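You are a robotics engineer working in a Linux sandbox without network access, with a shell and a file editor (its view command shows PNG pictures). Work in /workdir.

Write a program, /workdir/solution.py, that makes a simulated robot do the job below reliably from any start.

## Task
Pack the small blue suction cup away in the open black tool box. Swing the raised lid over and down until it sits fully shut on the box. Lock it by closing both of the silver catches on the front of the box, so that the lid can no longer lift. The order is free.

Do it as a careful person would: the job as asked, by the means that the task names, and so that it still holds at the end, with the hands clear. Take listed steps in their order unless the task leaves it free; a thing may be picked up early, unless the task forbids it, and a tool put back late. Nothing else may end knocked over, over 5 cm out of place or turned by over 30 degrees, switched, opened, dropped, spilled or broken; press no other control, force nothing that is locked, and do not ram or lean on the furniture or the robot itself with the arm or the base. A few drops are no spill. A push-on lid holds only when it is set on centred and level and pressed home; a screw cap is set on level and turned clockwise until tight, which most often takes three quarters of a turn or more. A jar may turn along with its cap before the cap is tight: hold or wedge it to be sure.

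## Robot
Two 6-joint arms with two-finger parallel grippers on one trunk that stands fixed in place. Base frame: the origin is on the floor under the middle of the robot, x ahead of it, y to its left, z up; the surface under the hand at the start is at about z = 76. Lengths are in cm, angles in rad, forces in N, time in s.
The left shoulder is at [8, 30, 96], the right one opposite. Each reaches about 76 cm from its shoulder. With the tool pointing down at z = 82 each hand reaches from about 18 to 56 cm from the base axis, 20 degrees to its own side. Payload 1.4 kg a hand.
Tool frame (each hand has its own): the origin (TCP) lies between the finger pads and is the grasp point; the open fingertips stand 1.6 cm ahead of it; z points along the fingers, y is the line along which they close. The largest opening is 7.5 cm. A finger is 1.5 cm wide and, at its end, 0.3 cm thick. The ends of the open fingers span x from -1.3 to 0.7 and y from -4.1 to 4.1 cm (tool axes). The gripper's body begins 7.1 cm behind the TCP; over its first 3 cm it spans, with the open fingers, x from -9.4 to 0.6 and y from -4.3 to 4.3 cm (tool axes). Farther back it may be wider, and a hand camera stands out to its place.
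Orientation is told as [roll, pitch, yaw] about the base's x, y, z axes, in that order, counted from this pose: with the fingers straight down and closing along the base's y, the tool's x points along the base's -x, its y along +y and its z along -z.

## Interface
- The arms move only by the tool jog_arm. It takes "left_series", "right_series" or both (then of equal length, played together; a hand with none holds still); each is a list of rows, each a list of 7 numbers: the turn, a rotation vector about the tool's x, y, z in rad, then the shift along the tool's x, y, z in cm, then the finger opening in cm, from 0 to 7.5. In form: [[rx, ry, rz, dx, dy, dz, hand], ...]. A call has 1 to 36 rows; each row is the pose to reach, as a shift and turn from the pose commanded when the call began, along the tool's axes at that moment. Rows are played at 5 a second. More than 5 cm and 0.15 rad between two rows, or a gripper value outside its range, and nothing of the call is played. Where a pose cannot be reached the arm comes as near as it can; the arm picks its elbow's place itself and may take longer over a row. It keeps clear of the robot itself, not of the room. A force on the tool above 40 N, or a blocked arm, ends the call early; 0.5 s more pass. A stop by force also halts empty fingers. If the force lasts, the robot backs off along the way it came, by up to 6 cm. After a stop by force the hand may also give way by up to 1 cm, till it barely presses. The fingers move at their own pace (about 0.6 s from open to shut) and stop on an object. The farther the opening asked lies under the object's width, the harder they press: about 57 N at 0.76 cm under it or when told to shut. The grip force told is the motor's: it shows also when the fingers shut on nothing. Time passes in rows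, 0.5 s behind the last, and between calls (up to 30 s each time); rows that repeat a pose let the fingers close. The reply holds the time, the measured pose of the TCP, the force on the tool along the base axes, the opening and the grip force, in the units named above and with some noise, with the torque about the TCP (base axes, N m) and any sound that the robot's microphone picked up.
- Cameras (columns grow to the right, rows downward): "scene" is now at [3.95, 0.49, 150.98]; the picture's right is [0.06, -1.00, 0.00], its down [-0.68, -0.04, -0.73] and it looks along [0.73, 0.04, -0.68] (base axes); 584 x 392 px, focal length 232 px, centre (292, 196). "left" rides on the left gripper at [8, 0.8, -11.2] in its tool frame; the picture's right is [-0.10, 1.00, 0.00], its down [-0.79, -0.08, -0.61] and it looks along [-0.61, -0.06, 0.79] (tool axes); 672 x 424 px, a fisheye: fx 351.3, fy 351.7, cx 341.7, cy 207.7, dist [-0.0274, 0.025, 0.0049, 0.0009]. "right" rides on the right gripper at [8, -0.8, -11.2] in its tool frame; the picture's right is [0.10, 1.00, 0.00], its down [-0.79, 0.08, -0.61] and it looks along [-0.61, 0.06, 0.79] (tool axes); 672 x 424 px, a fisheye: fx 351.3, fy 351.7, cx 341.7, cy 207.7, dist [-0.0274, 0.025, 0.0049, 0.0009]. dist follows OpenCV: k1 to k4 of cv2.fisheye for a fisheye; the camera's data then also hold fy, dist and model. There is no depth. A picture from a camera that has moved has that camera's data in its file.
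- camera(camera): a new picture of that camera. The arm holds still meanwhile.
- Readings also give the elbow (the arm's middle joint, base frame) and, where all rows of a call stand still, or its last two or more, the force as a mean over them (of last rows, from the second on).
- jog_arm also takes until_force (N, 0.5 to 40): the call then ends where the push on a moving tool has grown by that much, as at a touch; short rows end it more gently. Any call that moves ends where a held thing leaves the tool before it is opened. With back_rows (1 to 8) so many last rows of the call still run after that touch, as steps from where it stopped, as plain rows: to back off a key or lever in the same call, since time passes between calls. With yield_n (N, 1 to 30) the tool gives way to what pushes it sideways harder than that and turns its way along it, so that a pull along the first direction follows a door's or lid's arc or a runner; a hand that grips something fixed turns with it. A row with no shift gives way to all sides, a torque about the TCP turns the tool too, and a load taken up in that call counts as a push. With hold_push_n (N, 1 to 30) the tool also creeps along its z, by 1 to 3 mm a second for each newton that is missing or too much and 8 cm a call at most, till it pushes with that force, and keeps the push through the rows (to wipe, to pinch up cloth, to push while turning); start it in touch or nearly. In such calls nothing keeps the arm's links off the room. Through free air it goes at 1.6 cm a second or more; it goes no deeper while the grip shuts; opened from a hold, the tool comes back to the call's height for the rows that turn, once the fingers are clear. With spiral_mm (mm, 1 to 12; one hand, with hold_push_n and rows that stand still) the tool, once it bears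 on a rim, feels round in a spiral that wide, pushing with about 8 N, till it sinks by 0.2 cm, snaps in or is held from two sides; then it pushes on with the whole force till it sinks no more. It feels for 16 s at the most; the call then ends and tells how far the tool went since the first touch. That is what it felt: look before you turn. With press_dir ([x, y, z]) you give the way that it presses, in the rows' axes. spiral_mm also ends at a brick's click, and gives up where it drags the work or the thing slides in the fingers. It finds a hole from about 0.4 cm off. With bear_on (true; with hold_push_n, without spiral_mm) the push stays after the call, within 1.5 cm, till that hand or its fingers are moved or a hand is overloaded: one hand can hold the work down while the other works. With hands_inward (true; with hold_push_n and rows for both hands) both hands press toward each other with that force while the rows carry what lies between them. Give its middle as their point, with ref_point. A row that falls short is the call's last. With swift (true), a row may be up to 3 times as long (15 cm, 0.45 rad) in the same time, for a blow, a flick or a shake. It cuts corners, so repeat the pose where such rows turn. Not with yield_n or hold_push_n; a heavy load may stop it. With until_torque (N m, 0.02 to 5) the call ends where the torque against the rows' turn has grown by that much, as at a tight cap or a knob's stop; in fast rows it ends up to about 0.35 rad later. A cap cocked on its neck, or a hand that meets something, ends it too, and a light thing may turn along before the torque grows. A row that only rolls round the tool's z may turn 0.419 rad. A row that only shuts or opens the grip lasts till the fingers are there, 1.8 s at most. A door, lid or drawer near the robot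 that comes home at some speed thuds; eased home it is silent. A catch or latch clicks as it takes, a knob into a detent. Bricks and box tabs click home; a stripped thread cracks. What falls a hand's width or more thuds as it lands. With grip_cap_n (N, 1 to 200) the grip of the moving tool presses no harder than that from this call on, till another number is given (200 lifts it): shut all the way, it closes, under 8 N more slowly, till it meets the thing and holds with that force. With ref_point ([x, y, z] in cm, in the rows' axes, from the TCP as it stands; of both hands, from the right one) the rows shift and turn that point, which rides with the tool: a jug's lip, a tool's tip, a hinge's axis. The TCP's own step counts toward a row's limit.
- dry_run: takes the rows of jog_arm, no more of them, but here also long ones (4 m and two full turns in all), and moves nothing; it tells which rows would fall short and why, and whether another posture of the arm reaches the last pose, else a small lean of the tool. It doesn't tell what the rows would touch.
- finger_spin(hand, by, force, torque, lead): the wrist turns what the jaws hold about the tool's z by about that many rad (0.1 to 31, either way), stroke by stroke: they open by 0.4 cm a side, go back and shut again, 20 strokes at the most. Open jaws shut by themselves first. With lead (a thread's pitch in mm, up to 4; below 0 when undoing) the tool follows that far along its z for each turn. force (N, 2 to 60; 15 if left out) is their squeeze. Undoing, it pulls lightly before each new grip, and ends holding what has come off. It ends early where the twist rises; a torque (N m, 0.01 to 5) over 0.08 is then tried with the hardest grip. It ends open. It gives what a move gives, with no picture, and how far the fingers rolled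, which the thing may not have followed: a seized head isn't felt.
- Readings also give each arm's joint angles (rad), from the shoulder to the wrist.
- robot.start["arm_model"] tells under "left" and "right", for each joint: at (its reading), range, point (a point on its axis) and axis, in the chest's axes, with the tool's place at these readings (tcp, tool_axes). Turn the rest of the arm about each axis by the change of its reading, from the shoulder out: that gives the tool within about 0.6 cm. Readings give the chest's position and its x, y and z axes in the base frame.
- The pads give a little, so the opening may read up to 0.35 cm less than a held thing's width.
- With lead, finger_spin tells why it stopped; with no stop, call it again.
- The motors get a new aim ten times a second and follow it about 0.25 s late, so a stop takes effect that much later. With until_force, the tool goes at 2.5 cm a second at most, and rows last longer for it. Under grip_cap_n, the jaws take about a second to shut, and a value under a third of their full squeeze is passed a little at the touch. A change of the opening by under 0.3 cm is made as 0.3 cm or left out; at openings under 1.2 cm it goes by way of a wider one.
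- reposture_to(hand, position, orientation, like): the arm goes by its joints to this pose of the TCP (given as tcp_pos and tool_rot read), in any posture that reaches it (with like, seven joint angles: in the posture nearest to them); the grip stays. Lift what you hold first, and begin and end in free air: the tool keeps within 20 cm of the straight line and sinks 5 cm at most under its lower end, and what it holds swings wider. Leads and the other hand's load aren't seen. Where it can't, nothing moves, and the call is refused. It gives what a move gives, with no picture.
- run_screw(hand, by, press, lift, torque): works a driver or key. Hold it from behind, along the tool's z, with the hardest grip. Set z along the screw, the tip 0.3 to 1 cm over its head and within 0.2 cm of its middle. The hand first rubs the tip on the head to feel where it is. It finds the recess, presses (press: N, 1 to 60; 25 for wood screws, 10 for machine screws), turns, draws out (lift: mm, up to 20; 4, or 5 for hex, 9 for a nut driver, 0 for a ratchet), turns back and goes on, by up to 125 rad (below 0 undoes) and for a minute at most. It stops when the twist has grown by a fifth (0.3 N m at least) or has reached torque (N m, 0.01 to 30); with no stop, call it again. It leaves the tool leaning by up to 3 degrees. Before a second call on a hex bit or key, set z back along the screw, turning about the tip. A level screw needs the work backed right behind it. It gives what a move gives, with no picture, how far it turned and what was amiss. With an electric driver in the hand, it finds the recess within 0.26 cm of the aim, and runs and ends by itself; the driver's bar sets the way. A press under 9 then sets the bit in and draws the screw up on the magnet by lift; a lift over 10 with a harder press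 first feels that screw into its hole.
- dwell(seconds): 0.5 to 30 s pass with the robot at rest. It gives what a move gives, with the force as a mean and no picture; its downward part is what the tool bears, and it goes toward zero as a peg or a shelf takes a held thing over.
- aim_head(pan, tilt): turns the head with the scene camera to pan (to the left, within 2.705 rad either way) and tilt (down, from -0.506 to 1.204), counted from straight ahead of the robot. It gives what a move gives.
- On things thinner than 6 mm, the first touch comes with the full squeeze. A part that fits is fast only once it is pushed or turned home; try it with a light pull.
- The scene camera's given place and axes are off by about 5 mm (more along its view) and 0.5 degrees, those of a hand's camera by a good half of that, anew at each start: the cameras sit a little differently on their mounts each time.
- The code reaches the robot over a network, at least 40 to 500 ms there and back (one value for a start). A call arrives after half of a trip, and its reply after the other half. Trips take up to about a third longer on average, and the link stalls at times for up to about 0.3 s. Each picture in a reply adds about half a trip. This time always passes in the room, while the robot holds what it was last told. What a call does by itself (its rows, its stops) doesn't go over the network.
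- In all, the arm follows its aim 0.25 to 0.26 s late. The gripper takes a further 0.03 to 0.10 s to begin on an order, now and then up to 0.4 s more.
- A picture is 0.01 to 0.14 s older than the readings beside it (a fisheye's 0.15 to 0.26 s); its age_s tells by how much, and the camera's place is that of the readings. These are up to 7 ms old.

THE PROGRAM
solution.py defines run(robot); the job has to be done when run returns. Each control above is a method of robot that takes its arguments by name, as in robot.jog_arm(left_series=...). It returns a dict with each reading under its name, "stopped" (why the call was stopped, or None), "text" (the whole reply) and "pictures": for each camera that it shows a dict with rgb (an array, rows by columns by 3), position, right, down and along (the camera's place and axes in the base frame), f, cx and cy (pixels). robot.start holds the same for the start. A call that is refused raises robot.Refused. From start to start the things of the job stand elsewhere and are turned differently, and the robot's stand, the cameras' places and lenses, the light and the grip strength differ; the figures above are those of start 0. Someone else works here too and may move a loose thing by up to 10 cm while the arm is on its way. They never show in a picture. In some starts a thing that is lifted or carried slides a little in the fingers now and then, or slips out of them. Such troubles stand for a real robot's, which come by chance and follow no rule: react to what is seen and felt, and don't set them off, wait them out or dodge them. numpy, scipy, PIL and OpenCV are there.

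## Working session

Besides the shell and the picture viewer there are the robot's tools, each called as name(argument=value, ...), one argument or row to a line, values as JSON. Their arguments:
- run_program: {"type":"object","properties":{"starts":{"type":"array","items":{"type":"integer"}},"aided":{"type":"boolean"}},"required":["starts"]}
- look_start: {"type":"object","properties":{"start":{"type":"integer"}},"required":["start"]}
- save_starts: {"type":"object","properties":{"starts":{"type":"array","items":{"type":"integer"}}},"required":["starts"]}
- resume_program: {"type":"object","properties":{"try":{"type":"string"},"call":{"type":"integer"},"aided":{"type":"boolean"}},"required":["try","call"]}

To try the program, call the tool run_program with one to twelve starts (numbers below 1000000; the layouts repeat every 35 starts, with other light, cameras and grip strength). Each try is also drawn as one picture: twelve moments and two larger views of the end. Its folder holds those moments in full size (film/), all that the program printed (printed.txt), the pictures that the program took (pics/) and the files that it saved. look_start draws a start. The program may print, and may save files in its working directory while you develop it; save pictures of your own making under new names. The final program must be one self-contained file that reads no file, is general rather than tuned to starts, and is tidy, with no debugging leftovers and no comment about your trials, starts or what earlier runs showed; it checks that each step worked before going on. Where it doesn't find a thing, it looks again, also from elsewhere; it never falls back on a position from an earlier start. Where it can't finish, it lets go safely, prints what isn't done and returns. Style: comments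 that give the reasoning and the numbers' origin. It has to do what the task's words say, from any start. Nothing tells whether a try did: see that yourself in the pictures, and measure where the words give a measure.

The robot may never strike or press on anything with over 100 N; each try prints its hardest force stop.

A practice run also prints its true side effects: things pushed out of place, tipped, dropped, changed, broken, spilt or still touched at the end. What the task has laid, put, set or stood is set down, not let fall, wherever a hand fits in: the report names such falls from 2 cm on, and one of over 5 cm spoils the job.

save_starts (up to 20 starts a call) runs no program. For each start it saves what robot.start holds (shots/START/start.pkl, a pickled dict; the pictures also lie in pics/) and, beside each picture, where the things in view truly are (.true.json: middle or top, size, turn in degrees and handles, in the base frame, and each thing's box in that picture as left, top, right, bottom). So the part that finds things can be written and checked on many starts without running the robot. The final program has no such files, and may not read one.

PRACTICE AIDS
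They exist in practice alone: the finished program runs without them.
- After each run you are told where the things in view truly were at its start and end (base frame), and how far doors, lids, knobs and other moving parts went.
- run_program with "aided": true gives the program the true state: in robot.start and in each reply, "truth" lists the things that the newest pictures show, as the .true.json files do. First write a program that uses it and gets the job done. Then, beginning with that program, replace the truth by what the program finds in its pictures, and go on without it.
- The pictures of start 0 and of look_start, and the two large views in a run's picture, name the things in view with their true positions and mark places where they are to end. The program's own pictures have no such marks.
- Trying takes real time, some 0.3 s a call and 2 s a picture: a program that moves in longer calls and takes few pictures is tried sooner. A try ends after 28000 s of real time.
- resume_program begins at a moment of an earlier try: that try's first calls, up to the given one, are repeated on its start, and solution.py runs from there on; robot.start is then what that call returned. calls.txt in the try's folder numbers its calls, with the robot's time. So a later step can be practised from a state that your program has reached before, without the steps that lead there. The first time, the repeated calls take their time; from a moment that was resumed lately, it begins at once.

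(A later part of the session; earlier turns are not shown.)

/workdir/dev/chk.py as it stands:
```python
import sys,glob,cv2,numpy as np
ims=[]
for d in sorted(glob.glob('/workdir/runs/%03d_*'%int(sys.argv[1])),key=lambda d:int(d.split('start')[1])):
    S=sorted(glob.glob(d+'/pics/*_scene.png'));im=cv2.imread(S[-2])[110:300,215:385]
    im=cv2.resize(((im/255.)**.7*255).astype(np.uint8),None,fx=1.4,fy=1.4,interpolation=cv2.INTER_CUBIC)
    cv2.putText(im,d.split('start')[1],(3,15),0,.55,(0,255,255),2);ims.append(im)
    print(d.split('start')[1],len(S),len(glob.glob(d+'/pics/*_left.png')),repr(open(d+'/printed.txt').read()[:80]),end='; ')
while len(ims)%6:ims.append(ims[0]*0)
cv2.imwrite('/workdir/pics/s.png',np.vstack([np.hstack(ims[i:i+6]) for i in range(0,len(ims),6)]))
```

run_program(
  starts=[129,130,131,132,133,134,135,136,137,138,139],
)

```text
start 129: the program ran to its end; ended at 161 s after 93 calls; force stops 0; side effects: none; picture: runs/021_start129/film.png
truly, at the start (base frame, cm): suction cup middle [45.9, 5.8, 78.1], turned 18.0 degrees; tool box middle [56.1, -10.4, 82.1], turned -174.0 degrees; tool box lid middle [58.0, -27.7, 97.9], turned to 105.0 degrees (shut 0.0, open 105.0); tool box left catch middle [65.8, 4.6, 85.4], turned to 100.0 degrees (shut 0.0, open 100.0); tool box right catch middle [43.5, 2.2, 85.4], turned to 100.0 degrees (shut 0.0, open 100.0); picture frame strut middle [52.5, -72.6, 79.8], turned to 0.0 degrees (shut -88.0, open 0.0); picture frame middle [60.3, -72.6, 81.8], turned 90.0 degrees; warming plate middle [73.5, 50.0, 79.4], turned 90.0 degrees
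truly, at the end (base frame, cm): tool box middle [56.1, -10.4, 82.2], turned -174.0 degrees; tool box lid middle [56.1, -10.1, 92.6], turned to -0.0 degrees (shut 0.0, open 105.0); tool box left catch middle [66.1, 1.9, 88.6], turned to 0.0 degrees (shut 0.0, open 100.0); tool box right catch middle [43.8, -0.4, 88.6], turned to 0.0 degrees (shut 0.0, open 100.0); picture frame strut middle [52.5, -72.6, 79.8], turned to 0.0 degrees (shut -88.0, open 0.0); picture frame middle [60.3, -72.6, 81.8], turned 90.0 degrees
truly, parts that move: tool box lid turns from 0 (shut) to 105 (open) degrees: 105 at the start, -0 to 105 on the way, -0 at the end; tool box left catch turns from 0 (shut) to 100 (open) degrees: 100 at the start, -0 to 100 on the way, 0 at the end; tool box right catch turns from 0 (shut) to 100 (open) degrees: 100 at the start, -0 to 100 on the way, 0 at the end; picture frame strut turns from -88 (shut) to 0 (open) degrees: 0 at the start, 0 to 0 on the way, 0 at the end

start 130: the program ran to its end; ended at 172 s after 96 calls; force stops 0; side effects: none; picture: runs/021_start130/film.png
truly, at the start (base frame, cm): suction cup middle [51.0, 15.9, 78.1], turned -52.0 degrees; tool box middle [57.0, -10.0, 82.1], turned -180.0 degrees; tool box lid middle [57.0, -27.4, 97.9], turned to 105.0 degrees (shut 0.0, open 105.0); tool box left catch middle [68.2, 3.8, 85.4], turned to 100.0 degrees (shut 0.0, open 100.0); tool box right catch middle [45.8, 3.8, 85.4], turned to 100.0 degrees (shut 0.0, open 100.0); picture frame strut middle [57.5, -72.6, 79.8], turned to 0.0 degrees (shut -88.0, open 0.0); picture frame middle [65.3, -72.6, 81.8], turned 90.0 degrees; warming plate middle [78.5, 50.0, 79.4], turned 90.0 degrees
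truly, at the end (base frame, cm): tool box middle [57.0, -10.0, 82.2], turned 180.0 degrees; tool box lid middle [57.0, -9.6, 92.6], turned to -0.0 degrees (shut 0.0, open 105.0); tool box left catch middle [68.2, 1.3, 88.6], turned to 0.0 degrees (shut 0.0, open 100.0); tool box right catch middle [45.8, 1.3, 88.6], turned to 0.0 degrees (shut 0.0, open 100.0); picture frame strut middle [57.5, -72.6, 79.8], turned to 0.0 degrees (shut -88.0, open 0.0)
truly, parts that move: tool box lid turns from 0 (shut) to 105 (open) degrees: 105 at the start, -0 to 105 on the way, -0 at the end; tool box left catch turns from 0 (shut) to 100 (open) degrees: 100 at the start, -0 to 100 on the way, 0 at the end; tool box right catch turns from 0 (shut) to 100 (open) degrees: 100 at the start, 0 to 100 on the way, 0 at the end; picture frame strut turns from -88 (shut) to 0 (open) degrees: 0 at the start, 0 to 0 on the way, 0 at the end; screwdriver swivel cap turns from 0 (shut) to 360 (open) degrees: -0 at the start, -0 to -0 on the way, -0 at the end

start 131: the program ran to its end; ended at 161 s after 90 calls; force stops 0; side effects: none; picture: runs/021_start131/film.png
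truly, at the start (base frame, cm): suction cup middle [46.6, 19.4, 78.1], turned -162.0 degrees; tool box middle [56.4, -7.6, 82.1], turned -179.0 degrees; tool box lid middle [56.6, -25.0, 97.9], turned to 105.0 degrees (shut 0.0, open 105.0); tool box left catch middle [67.4, 6.4, 85.4], turned to 100.0 degrees (shut 0.0, open 100.0); tool box right catch middle [45.0, 6.1, 85.4], turned to 100.0 degrees (shut 0.0, open 100.0); picture frame strut middle [57.5, -67.6, 79.8], turned to 0.0 degrees (shut -88.0, open 0.0); picture frame middle [65.3, -67.6, 81.8], turned 90.0 degrees
truly, at the end (base frame, cm): tool box middle [56.4, -7.5, 82.2], turned -179.0 degrees; tool box lid middle [56.4, -7.2, 92.6], turned to -0.0 degrees (shut 0.0, open 105.0); tool box left catch middle [67.4, 3.9, 88.6], turned to 0.1 degrees (shut 0.0, open 100.0); tool box right catch middle [45.0, 3.6, 88.6], turned to 0.0 degrees (shut 0.0, open 100.0); picture frame strut middle [57.5, -67.6, 79.8], turned to 0.0 degrees (shut -88.0, open 0.0); picture frame middle [65.3, -67.6, 81.8], turned 90.0 degrees
truly, parts that move: tool box lid turns from 0 (shut) to 105 (open) degrees: 105 at the start, -0 to 105 on the way, -0 at the end; tool box left catch turns from 0 (shut) to 100 (open) degrees: 100 at the start, 0.1 to 100 on the way, 0.1 at the end; tool box right catch turns from 0 (shut) to 100 (open) degrees: 100 at the start, 0 to 100 on the way, 0 at the end; picture frame strut turns from -88 (shut) to 0 (open) degrees: 0 at the start, 0 to 0 on the way, 0 at the end; screwdriver swivel cap turns from 0 (shut) to 360 (open) degrees: -0 at the start, -0 to -0 on the way, -0 at the end

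start 132: the program ran to its end; ended at 171 s after 94 calls; force stops 0; side effects: none; picture: runs/021_start132/film.png
truly, at the start (base frame, cm): suction cup middle [46.8, 22.7, 78.1], turned 33.0 degrees; tool box middle [56.4, -4.7, 82.2], turned -178.0 degrees; tool box lid middle [56.9, -22.1, 97.9], turned to 105.0 degrees (shut 0.0, open 105.0); tool box left catch middle [67.2, 9.5, 85.4], turned to 100.0 degrees (shut 0.0, open 100.0); tool box right catch middle [44.8, 8.8, 85.4], turned to 100.0 degrees (shut 0.0, open 100.0); picture frame strut middle [57.5, -67.6, 79.8], turned to 0.0 degrees (shut -88.0, open 0.0)
truly, at the end (base frame, cm): tool box middle [56.4, -4.6, 82.2], turned -178.0 degrees; tool box lid middle [56.4, -4.2, 92.6], turned to -0.0 degrees (shut 0.0, open 105.0); tool box left catch middle [67.2, 7.0, 88.6], turned to 0.0 degrees (shut 0.0, open 100.0); tool box right catch middle [44.9, 6.3, 88.6], turned to 0.0 degrees (shut 0.0, open 100.0); picture frame strut middle [57.5, -67.6, 79.8], turned to 0.0 degrees (shut -88.0, open 0.0)
truly, parts that move: tool box lid turns from 0 (shut) to 105 (open) degrees: 105 at the start, -0 to 105 on the way, -0 at the end; tool box left catch turns from 0 (shut) to 100 (open) degrees: 100 at the start, -0 to 100 on the way, 0 at the end; tool box right catch turns from 0 (shut) to 100 (open) degrees: 100 at the start, 0 to 100 on the way, 0 at the end; picture frame strut turns from -88 (shut) to 0 (open) degrees: 0 at the start, 0 to 0 on the way, 0 at the end; screwdriver swivel cap turns from 0 (shut) to 360 (open) degrees: -0 at the start, -0 to -0 on the way, -0 at the end

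start 133: the program ran to its end; ended at 161 s after 87 calls; force stops 0; side effects: none; picture: runs/021_start133/film.png
truly, at the start (base frame, cm): suction cup middle [48.5, 8.2, 78.1], turned 38.0 degrees; tool box middle [57.2, -14.4, 82.1], turned -176.0 degrees; tool box lid middle [58.3, -31.8, 97.9], turned to 105.0 degrees (shut 0.0, open 105.0); tool box left catch middle [67.5, 0.1, 85.4], turned to 100.0 degrees (shut 0.0, open 100.0); tool box right catch middle [45.1, -1.3, 85.4], turned to 100.0 degrees (shut 0.0, open 100.0); picture frame strut middle [57.5, -67.6, 79.8], turned to 0.0 degrees (shut -88.0, open 0.0); picture frame middle [65.3, -67.6, 81.8], turned 90.0 degrees
truly, at the end (base frame, cm): tool box middle [57.1, -14.3, 82.2], turned -176.0 degrees; tool box lid middle [57.1, -13.9, 92.6], turned to -0.0 degrees (shut 0.0, open 105.0); tool box left catch middle [67.5, -2.3, 88.6], turned to 0.0 degrees (shut 0.0, open 100.0); tool box right catch middle [45.2, -3.8, 88.6], turned to 0.0 degrees (shut 0.0, open 100.0); picture frame middle [65.3, -67.6, 81.8], turned 90.0 degrees
truly, parts that move: tool box lid turns from 0 (shut) to 105 (open) degrees: 105 at the start, -0 to 105 on the way, -0 at the end; tool box left catch turns from 0 (shut) to 100 (open) degrees: 100 at the start, -0 to 100 on the way, 0 at the end; tool box right catch turns from 0 (shut) to 100 (open) degrees: 100 at the start, 0 to 100 on the way, 0 at the end; picture frame strut turns from -88 (shut) to 0 (open) degrees: 0 at the start, 0 to 0 on the way, 0 at the end; screwdriver swivel cap turns from 0 (shut) to 360 (open) degrees: -0 at the start, -0 to -0 on the way, -0 at the end; sprung arm of the tweezers turns from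 4 (shut) to 0 (open) degrees: 4.2 at the start, 4.2 to 4.2 on the way, 4.2 at the end

start 134: the program ran to its end; ended at 157 s after 87 calls; force stops 0; side effects: none; picture: runs/021_start134/film.png
truly, at the start (base frame, cm): suction cup middle [60.8, 9.3, 78.1], turned -77.0 degrees; tool box middle [62.0, -5.0, 82.1], turned -180.0 degrees; tool box lid middle [62.0, -22.4, 97.9], turned to 105.0 degrees (shut 0.0, open 105.0); tool box left catch middle [73.2, 8.8, 85.4], turned to 100.0 degrees (shut 0.0, open 100.0); tool box right catch middle [50.8, 8.8, 85.4], turned to 100.0 degrees (shut 0.0, open 100.0); picture frame strut middle [62.5, -67.6, 79.8], turned to 0.0 degrees (shut -88.0, open 0.0)
truly, at the end (base frame, cm): tool box middle [62.0, -4.9, 82.2], turned 180.0 degrees; tool box lid middle [62.0, -4.6, 92.6], turned to -0.0 degrees (shut 0.0, open 105.0); tool box left catch middle [73.2, 6.3, 88.6], turned to 0.1 degrees (shut 0.0, open 100.0); tool box right catch middle [50.8, 6.3, 88.6], turned to 0.0 degrees (shut 0.0, open 100.0); picture frame strut middle [62.5, -67.6, 79.8], turned to 0.0 degrees (shut -88.0, open 0.0)
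truly, parts that move: tool box lid turns from 0 (shut) to 105 (open) degrees: 105 at the start, -0 to 105 on the way, -0 at the end; tool box left catch turns from 0 (shut) to 100 (open) degrees: 100 at the start, 0.1 to 100 on the way, 0.1 at the end; tool box right catch turns from 0 (shut) to 100 (open) degrees: 100 at the start, 0 to 100 on the way, 0 at the end; picture frame strut turns from -88 (shut) to 0 (open) degrees: 0 at the start, 0 to 0 on the way, 0 at the end; screwdriver swivel cap turns from 0 (shut) to 360 (open) degrees: -0 at the start, -0 to -0 on the way, -0 at the end

start 135: the program ran to its end; ended at 169 s after 92 calls; force stops 0; side effects: none; picture: runs/021_start135/film.png
truly, at the start (base frame, cm): suction cup middle [47.9, 21.9, 78.1], turned 105.0 degrees; tool box middle [62.0, -5.0, 82.2], turned 180.0 degrees; tool box lid middle [62.0, -22.4, 97.9], turned to 105.0 degrees (shut 0.0, open 105.0); tool box left catch middle [73.2, 8.8, 85.4], turned to 100.0 degrees (shut 0.0, open 100.0); tool box right catch middle [50.8, 8.9, 85.4], turned to 100.0 degrees (shut 0.0, open 100.0); picture frame strut middle [62.5, -67.6, 79.8], turned to 0.0 degrees (shut -88.0, open 0.0)
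truly, at the end (base frame, cm): tool box middle [62.0, -5.0, 82.2], turned 180.0 degrees; tool box lid middle [62.0, -4.6, 92.6], turned to -0.0 degrees (shut 0.0, open 105.0); tool box left catch middle [73.2, 6.3, 88.6], turned to 0.1 degrees (shut 0.0, open 100.0); tool box right catch middle [50.8, 6.3, 88.6], turned to 0.0 degrees (shut 0.0, open 100.0); picture frame strut middle [62.5, -67.6, 79.8], turned to 0.0 degrees (shut -88.0, open 0.0)
truly, parts that move: tool box lid turns from 0 (shut) to 105 (open) degrees: 105 at the start, -0 to 105 on the way, -0 at the end; tool box left catch turns from 0 (shut) to 100 (open) degrees: 100 at the start, 0.1 to 100 on the way, 0.1 at the end; tool box right catch turns from 0 (shut) to 100 (open) degrees: 100 at the start, 0 to 100 on the way, 0 at the end; picture frame strut turns from -88 (shut) to 0 (open) degrees: 0 at the start, 0 to 0 on the way, 0 at the end; screwdriver swivel cap turns from 0 (shut) to 360 (open) degrees: -0 at the start, -0 to -0 on the way, -0 at the end

start 136: the program ran to its end; ended at 179 s after 94 calls; force stops 0; side effects: none; picture: runs/021_start136/film.png
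truly, at the start (base frame, cm): suction cup middle [40.6, 20.9, 78.1], turned -161.0 degrees; tool box middle [60.8, -5.5, 82.1], turned -180.0 degrees; tool box lid middle [60.9, -22.9, 97.9], turned to 105.0 degrees (shut 0.0, open 105.0); tool box left catch middle [71.9, 8.4, 85.4], turned to 100.0 degrees (shut 0.0, open 100.0); tool box right catch middle [49.5, 8.3, 85.4], turned to 100.0 degrees (shut 0.0, open 100.0); picture frame strut middle [57.5, -67.6, 79.8], turned to 0.0 degrees (shut -88.0, open 0.0); picture frame middle [65.3, -67.6, 81.8], turned 90.0 degrees
truly, at the end (base frame, cm): tool box middle [60.8, -5.5, 82.2], turned -180.0 degrees; tool box lid middle [60.8, -5.1, 92.6], turned to -0.0 degrees (shut 0.0, open 105.0); tool box left catch middle [72.0, 5.8, 88.6], turned to 0.1 degrees (shut 0.0, open 100.0); tool box right catch middle [49.6, 5.7, 88.6], turned to 0.0 degrees (shut 0.0, open 100.0); picture frame strut middle [57.5, -67.6, 79.8], turned to 0.0 degrees (shut -88.0, open 0.0); picture frame middle [65.3, -67.6, 81.8], turned 90.0 degrees
truly, parts that move: tool box lid turns from 0 (shut) to 105 (open) degrees: 105 at the start, -0 to 105 on the way, -0 at the end; tool box left catch turns from 0 (shut) to 100 (open) degrees: 100 at the start, 0.1 to 100 on the way, 0.1 at the end; tool box right catch turns from 0 (shut) to 100 (open) degrees: 100 at the start, -0 to 100 on the way, 0 at the end; picture frame strut turns from -88 (shut) to 0 (open) degrees: 0 at the start, 0 to 0 on the way, 0 at the end; screwdriver swivel cap turns from 0 (shut) to 360 (open) degrees: -0 at the start, -0 to -0 on the way, -0 at the end; sprung arm of the tweezers turns from 4 (shut) to 0 (open) degrees: 4.2 at the start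, 4.2 to 4.2 on the way, 4.2 at the end

start 137: the program ran to its end; ended at 210 s after 107 calls; force stops 0; side effects: none; picture: runs/021_start137/film.png
truly, at the start (base frame, cm): suction cup middle [49.2, 15.1, 78.1], turned 147.0 degrees; tool box middle [53.4, -10.3, 82.1], turned -177.0 degrees; tool box lid middle [54.4, -27.7, 97.9], turned to 105.0 degrees (shut 0.0, open 105.0); tool box left catch middle [63.8, 4.2, 85.4], turned to 100.0 degrees (shut 0.0, open 100.0); tool box right catch middle [41.4, 2.9, 85.4], turned to 100.0 degrees (shut 0.0, open 100.0); picture frame strut middle [52.5, -67.6, 79.8], turned to 0.0 degrees (shut -88.0, open 0.0); picture frame middle [60.3, -67.6, 81.8], turned 90.0 degrees; warming plate middle [73.5, 55.0, 79.4], turned 90.0 degrees
truly, at the end (base frame, cm): tool box middle [53.5, -10.3, 82.2], turned -177.0 degrees; tool box lid middle [53.4, -9.9, 92.6], turned to -0.0 degrees (shut 0.0, open 105.0); tool box left catch middle [64.0, 1.6, 88.6], turned to 0.0 degrees (shut 0.0, open 100.0); tool box right catch middle [41.7, 0.3, 88.6], turned to 0.0 degrees (shut 0.0, open 100.0); picture frame strut middle [52.5, -67.6, 79.8], turned to 0.0 degrees (shut -88.0, open 0.0); picture frame middle [60.3, -67.6, 81.8], turned 90.0 degrees
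truly, parts that move: tool box lid turns from 0 (shut) to 105 (open) degrees: 105 at the start, -0 to 105 on the way, -0 at the end; tool box left catch turns from 0 (shut) to 100 (open) degrees: 100 at the start, -0 to 100 on the way, 0 at the end; tool box right catch turns from 0 (shut) to 100 (open) degrees: 100 at the start, -0 to 100 on the way, 0 at the end; picture frame strut turns from -88 (shut) to 0 (open) degrees: 0 at the start, 0 to 0 on the way, 0 at the end; screwdriver swivel cap turns from 0 (shut) to 360 (open) degrees: -0 at the start, -0 to -0 on the way, -0 at the end; sprung arm of the tweezers turns from 4 (shut) to 0 (open) degrees: 4.2 at the start, 4.2 to 4.2 on the way, 4.2 at the end

start 138: the program ran to its end; ended at 199 s after 107 calls; force stops 0; side effects: none; picture: runs/021_start138/film.png
truly, at the start (base frame, cm): suction cup middle [49.3, 28.6, 78.1], turned 166.0 degrees; tool box middle [58.4, -5.7, 82.1], turned 176.0 degrees; tool box lid middle [57.1, -23.1, 97.9], turned to 105.0 degrees (shut 0.0, open 105.0); tool box left catch middle [70.6, 7.3, 85.4], turned to 100.0 degrees (shut 0.0, open 100.0); tool box right catch middle [48.3, 8.9, 85.4], turned to 100.0 degrees (shut 0.0, open 100.0); picture frame strut middle [57.5, -67.6, 79.8], turned to 0.0 degrees (shut -88.0, open 0.0)
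truly, at the end (base frame, cm): tool box middle [58.5, -5.6, 82.2], turned 176.0 degrees; tool box lid middle [58.5, -5.3, 92.6], turned to -0.0 degrees (shut 0.0, open 105.0); tool box left catch middle [70.5, 4.7, 88.6], turned to 0.0 degrees (shut 0.0, open 100.0); tool box right catch middle [48.2, 6.5, 88.6], turned to 0.0 degrees (shut 0.0, open 100.0); picture frame strut middle [57.5, -67.6, 79.8], turned to 0.0 degrees (shut -88.0, open 0.0)
truly, parts that move: tool box lid turns from 0 (shut) to 105 (open) degrees: 105 at the start, -0 to 105 on the way, -0 at the end; tool box left catch turns from 0 (shut) to 100 (open) degrees: 100 at the start, -0 to 100 on the way, 0 at the end; tool box right catch turns from 0 (shut) to 100 (open) degrees: 100 at the start, -0 to 100 on the way, 0 at the end; picture frame strut turns from -88 (shut) to 0 (open) degrees: 0 at the start, 0 to 0 on the way, 0 at the end; screwdriver swivel cap turns from 0 (shut) to 360 (open) degrees: -0 at the start, -0 to -0 on the way, -0 at the end; sprung arm of the tweezers turns from 4 (shut) to 0 (open) degrees: 4.2 at the start, 4.2 to 4.2 on the way, 4.2 at the end

start 139: the program ran to its end; ended at 162 s after 90 calls; force stops 0; side effects: none; picture: runs/021_start139/film.png
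truly, at the start (base frame, cm): suction cup middle [37.8, 15.6, 78.1], turned 34.0 degrees; tool box middle [52.0, -5.0, 82.1], turned -180.0 degrees; tool box lid middle [52.0, -22.4, 97.9], turned to 105.0 degrees (shut 0.0, open 105.0); tool box left catch middle [63.2, 8.8, 85.4], turned to 100.0 degrees (shut 0.0, open 100.0); tool box right catch middle [40.8, 8.8, 85.4], turned to 100.0 degrees (shut 0.0, open 100.0); picture frame strut middle [52.5, -67.6, 79.8], turned to 0.0 degrees (shut -88.0, open 0.0); warming plate middle [73.5, 55.0, 79.4], turned 90.0 degrees; picture frame middle [60.3, -67.6, 81.8], turned 90.0 degrees
truly, at the end (base frame, cm): tool box middle [52.0, -4.9, 82.2], turned -180.0 degrees; tool box lid middle [52.0, -4.6, 92.6], turned to -0.0 degrees (shut 0.0, open 105.0); tool box left catch middle [63.2, 6.3, 88.6], turned to 0.1 degrees (shut 0.0, open 100.0); tool box right catch middle [40.8, 6.3, 88.6], turned to 0.0 degrees (shut 0.0, open 100.0); picture frame strut middle [52.5, -67.6, 79.8], turned to 0.0 degrees (shut -88.0, open 0.0)
truly, parts that move: tool box lid turns from 0 (shut) to 105 (open) degrees: 105 at the start, -0 to 105 on the way, -0 at the end; tool box left catch turns from 0 (shut) to 100 (open) degrees: 100 at the start, 0.1 to 100 on the way, 0.1 at the end; tool box right catch turns from 0 (shut) to 100 (open) degrees: 100 at the start, -0 to 100 on the way, 0 at the end; picture frame strut turns from -88 (shut) to 0 (open) degrees: 0 at the start, 0 to 0 on the way, 0 at the end; screwdriver swivel cap turns from 0 (shut) to 360 (open) degrees: -0 at the start, -0 to -0 on the way, -0 at the end
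```

```bash
cd /workdir/dev; python chk.py 21
```

```text
129 6 12 ''; 130 6 12 ''; 131 6 12 ''; 132 6 12 ''; 133 6 12 ''; 134 6 11 ''; 135 6 12 ''; 136 6 12 ''; 137 7 16 ''; 138 7 16 ''; 139 6 12 ''; 
```

View /workdir/pics/s.png

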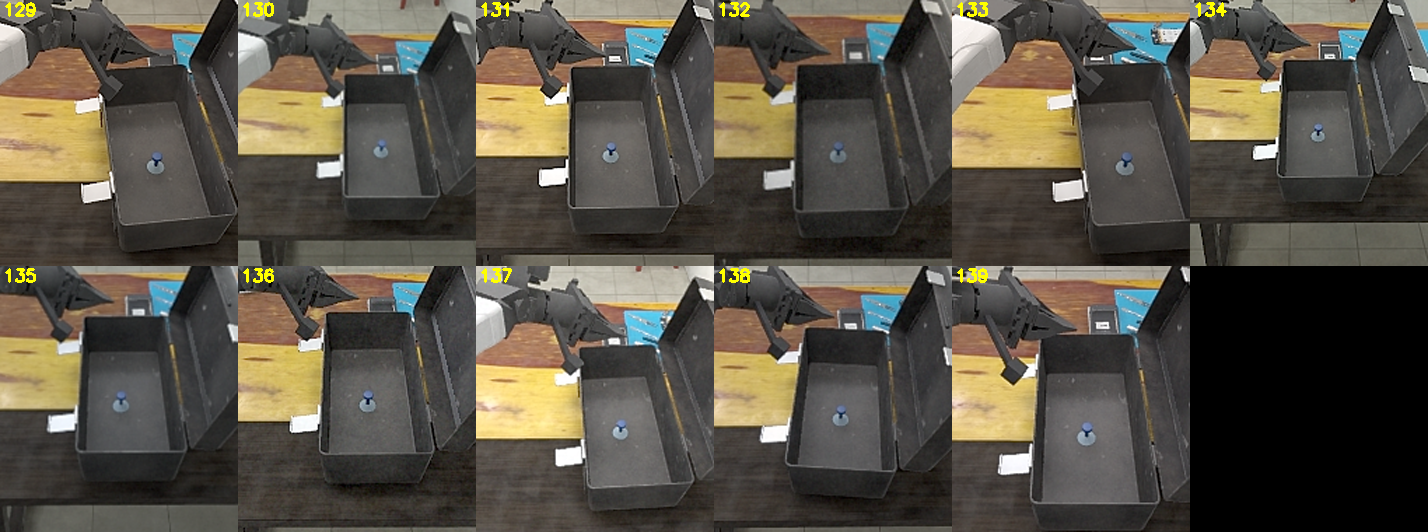

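```bash
cd /workdir; cmp solution.py runs/021_start139/solution.py && cmp solution.py runs/019_start105/solution.py && echo same; grep -n -i '#.*\(trial\|start \|starts\|earlier\|run\b\|debug\)' solution.py; python - <<'E'
import glob,cv2,numpy as np
rows=[]
for s in (137,138):
    d=glob.glob(f'/workdir/runs/021_start{s}')[0];L=sorted(glob.glob(d+'/pics/*_left.png'));S=sorted(glob.glob(d+'/pics/*_scene.png'))
    ims=[cv2.resize(cv2.imread(f)[::-1,::-1],(336,212)) for f in L[3:5]]+[cv2.resize(cv2.imread(f)[170:276,160:328],(336,212)) for f in S[2:4]]
    for im,f in zip(ims,L[3:5]+S[2:4]):cv2.putText(im,f'{s} '+f.split('/')[-1],(3,15),0,.5,(0,255,255),1)
    rows.append(np.hstack(ims))
cv2.imwrite('/workdir/pics/s.png',np.vstack(rows))
E
```

```text
same
```

View /workdir/pics/s.png

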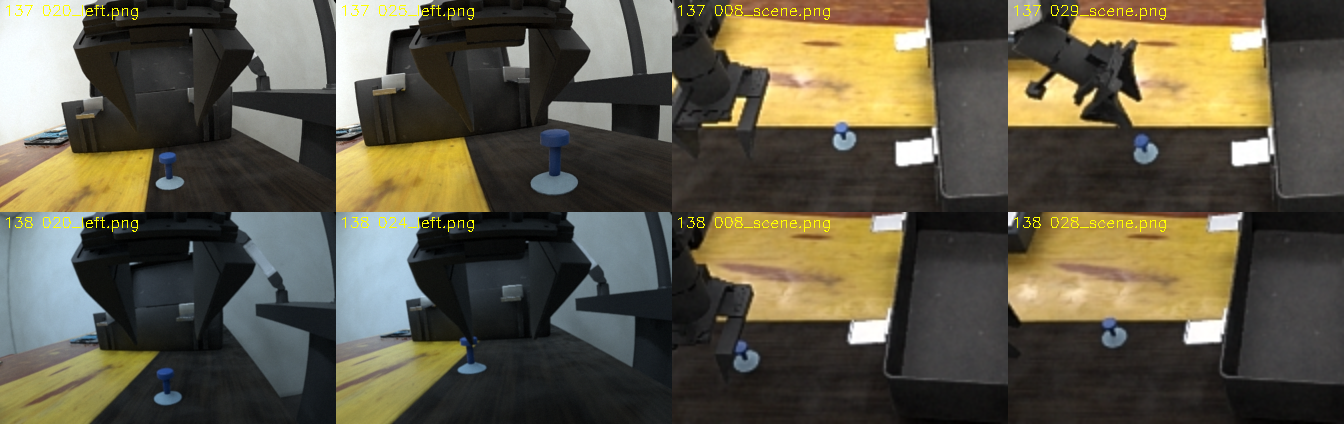

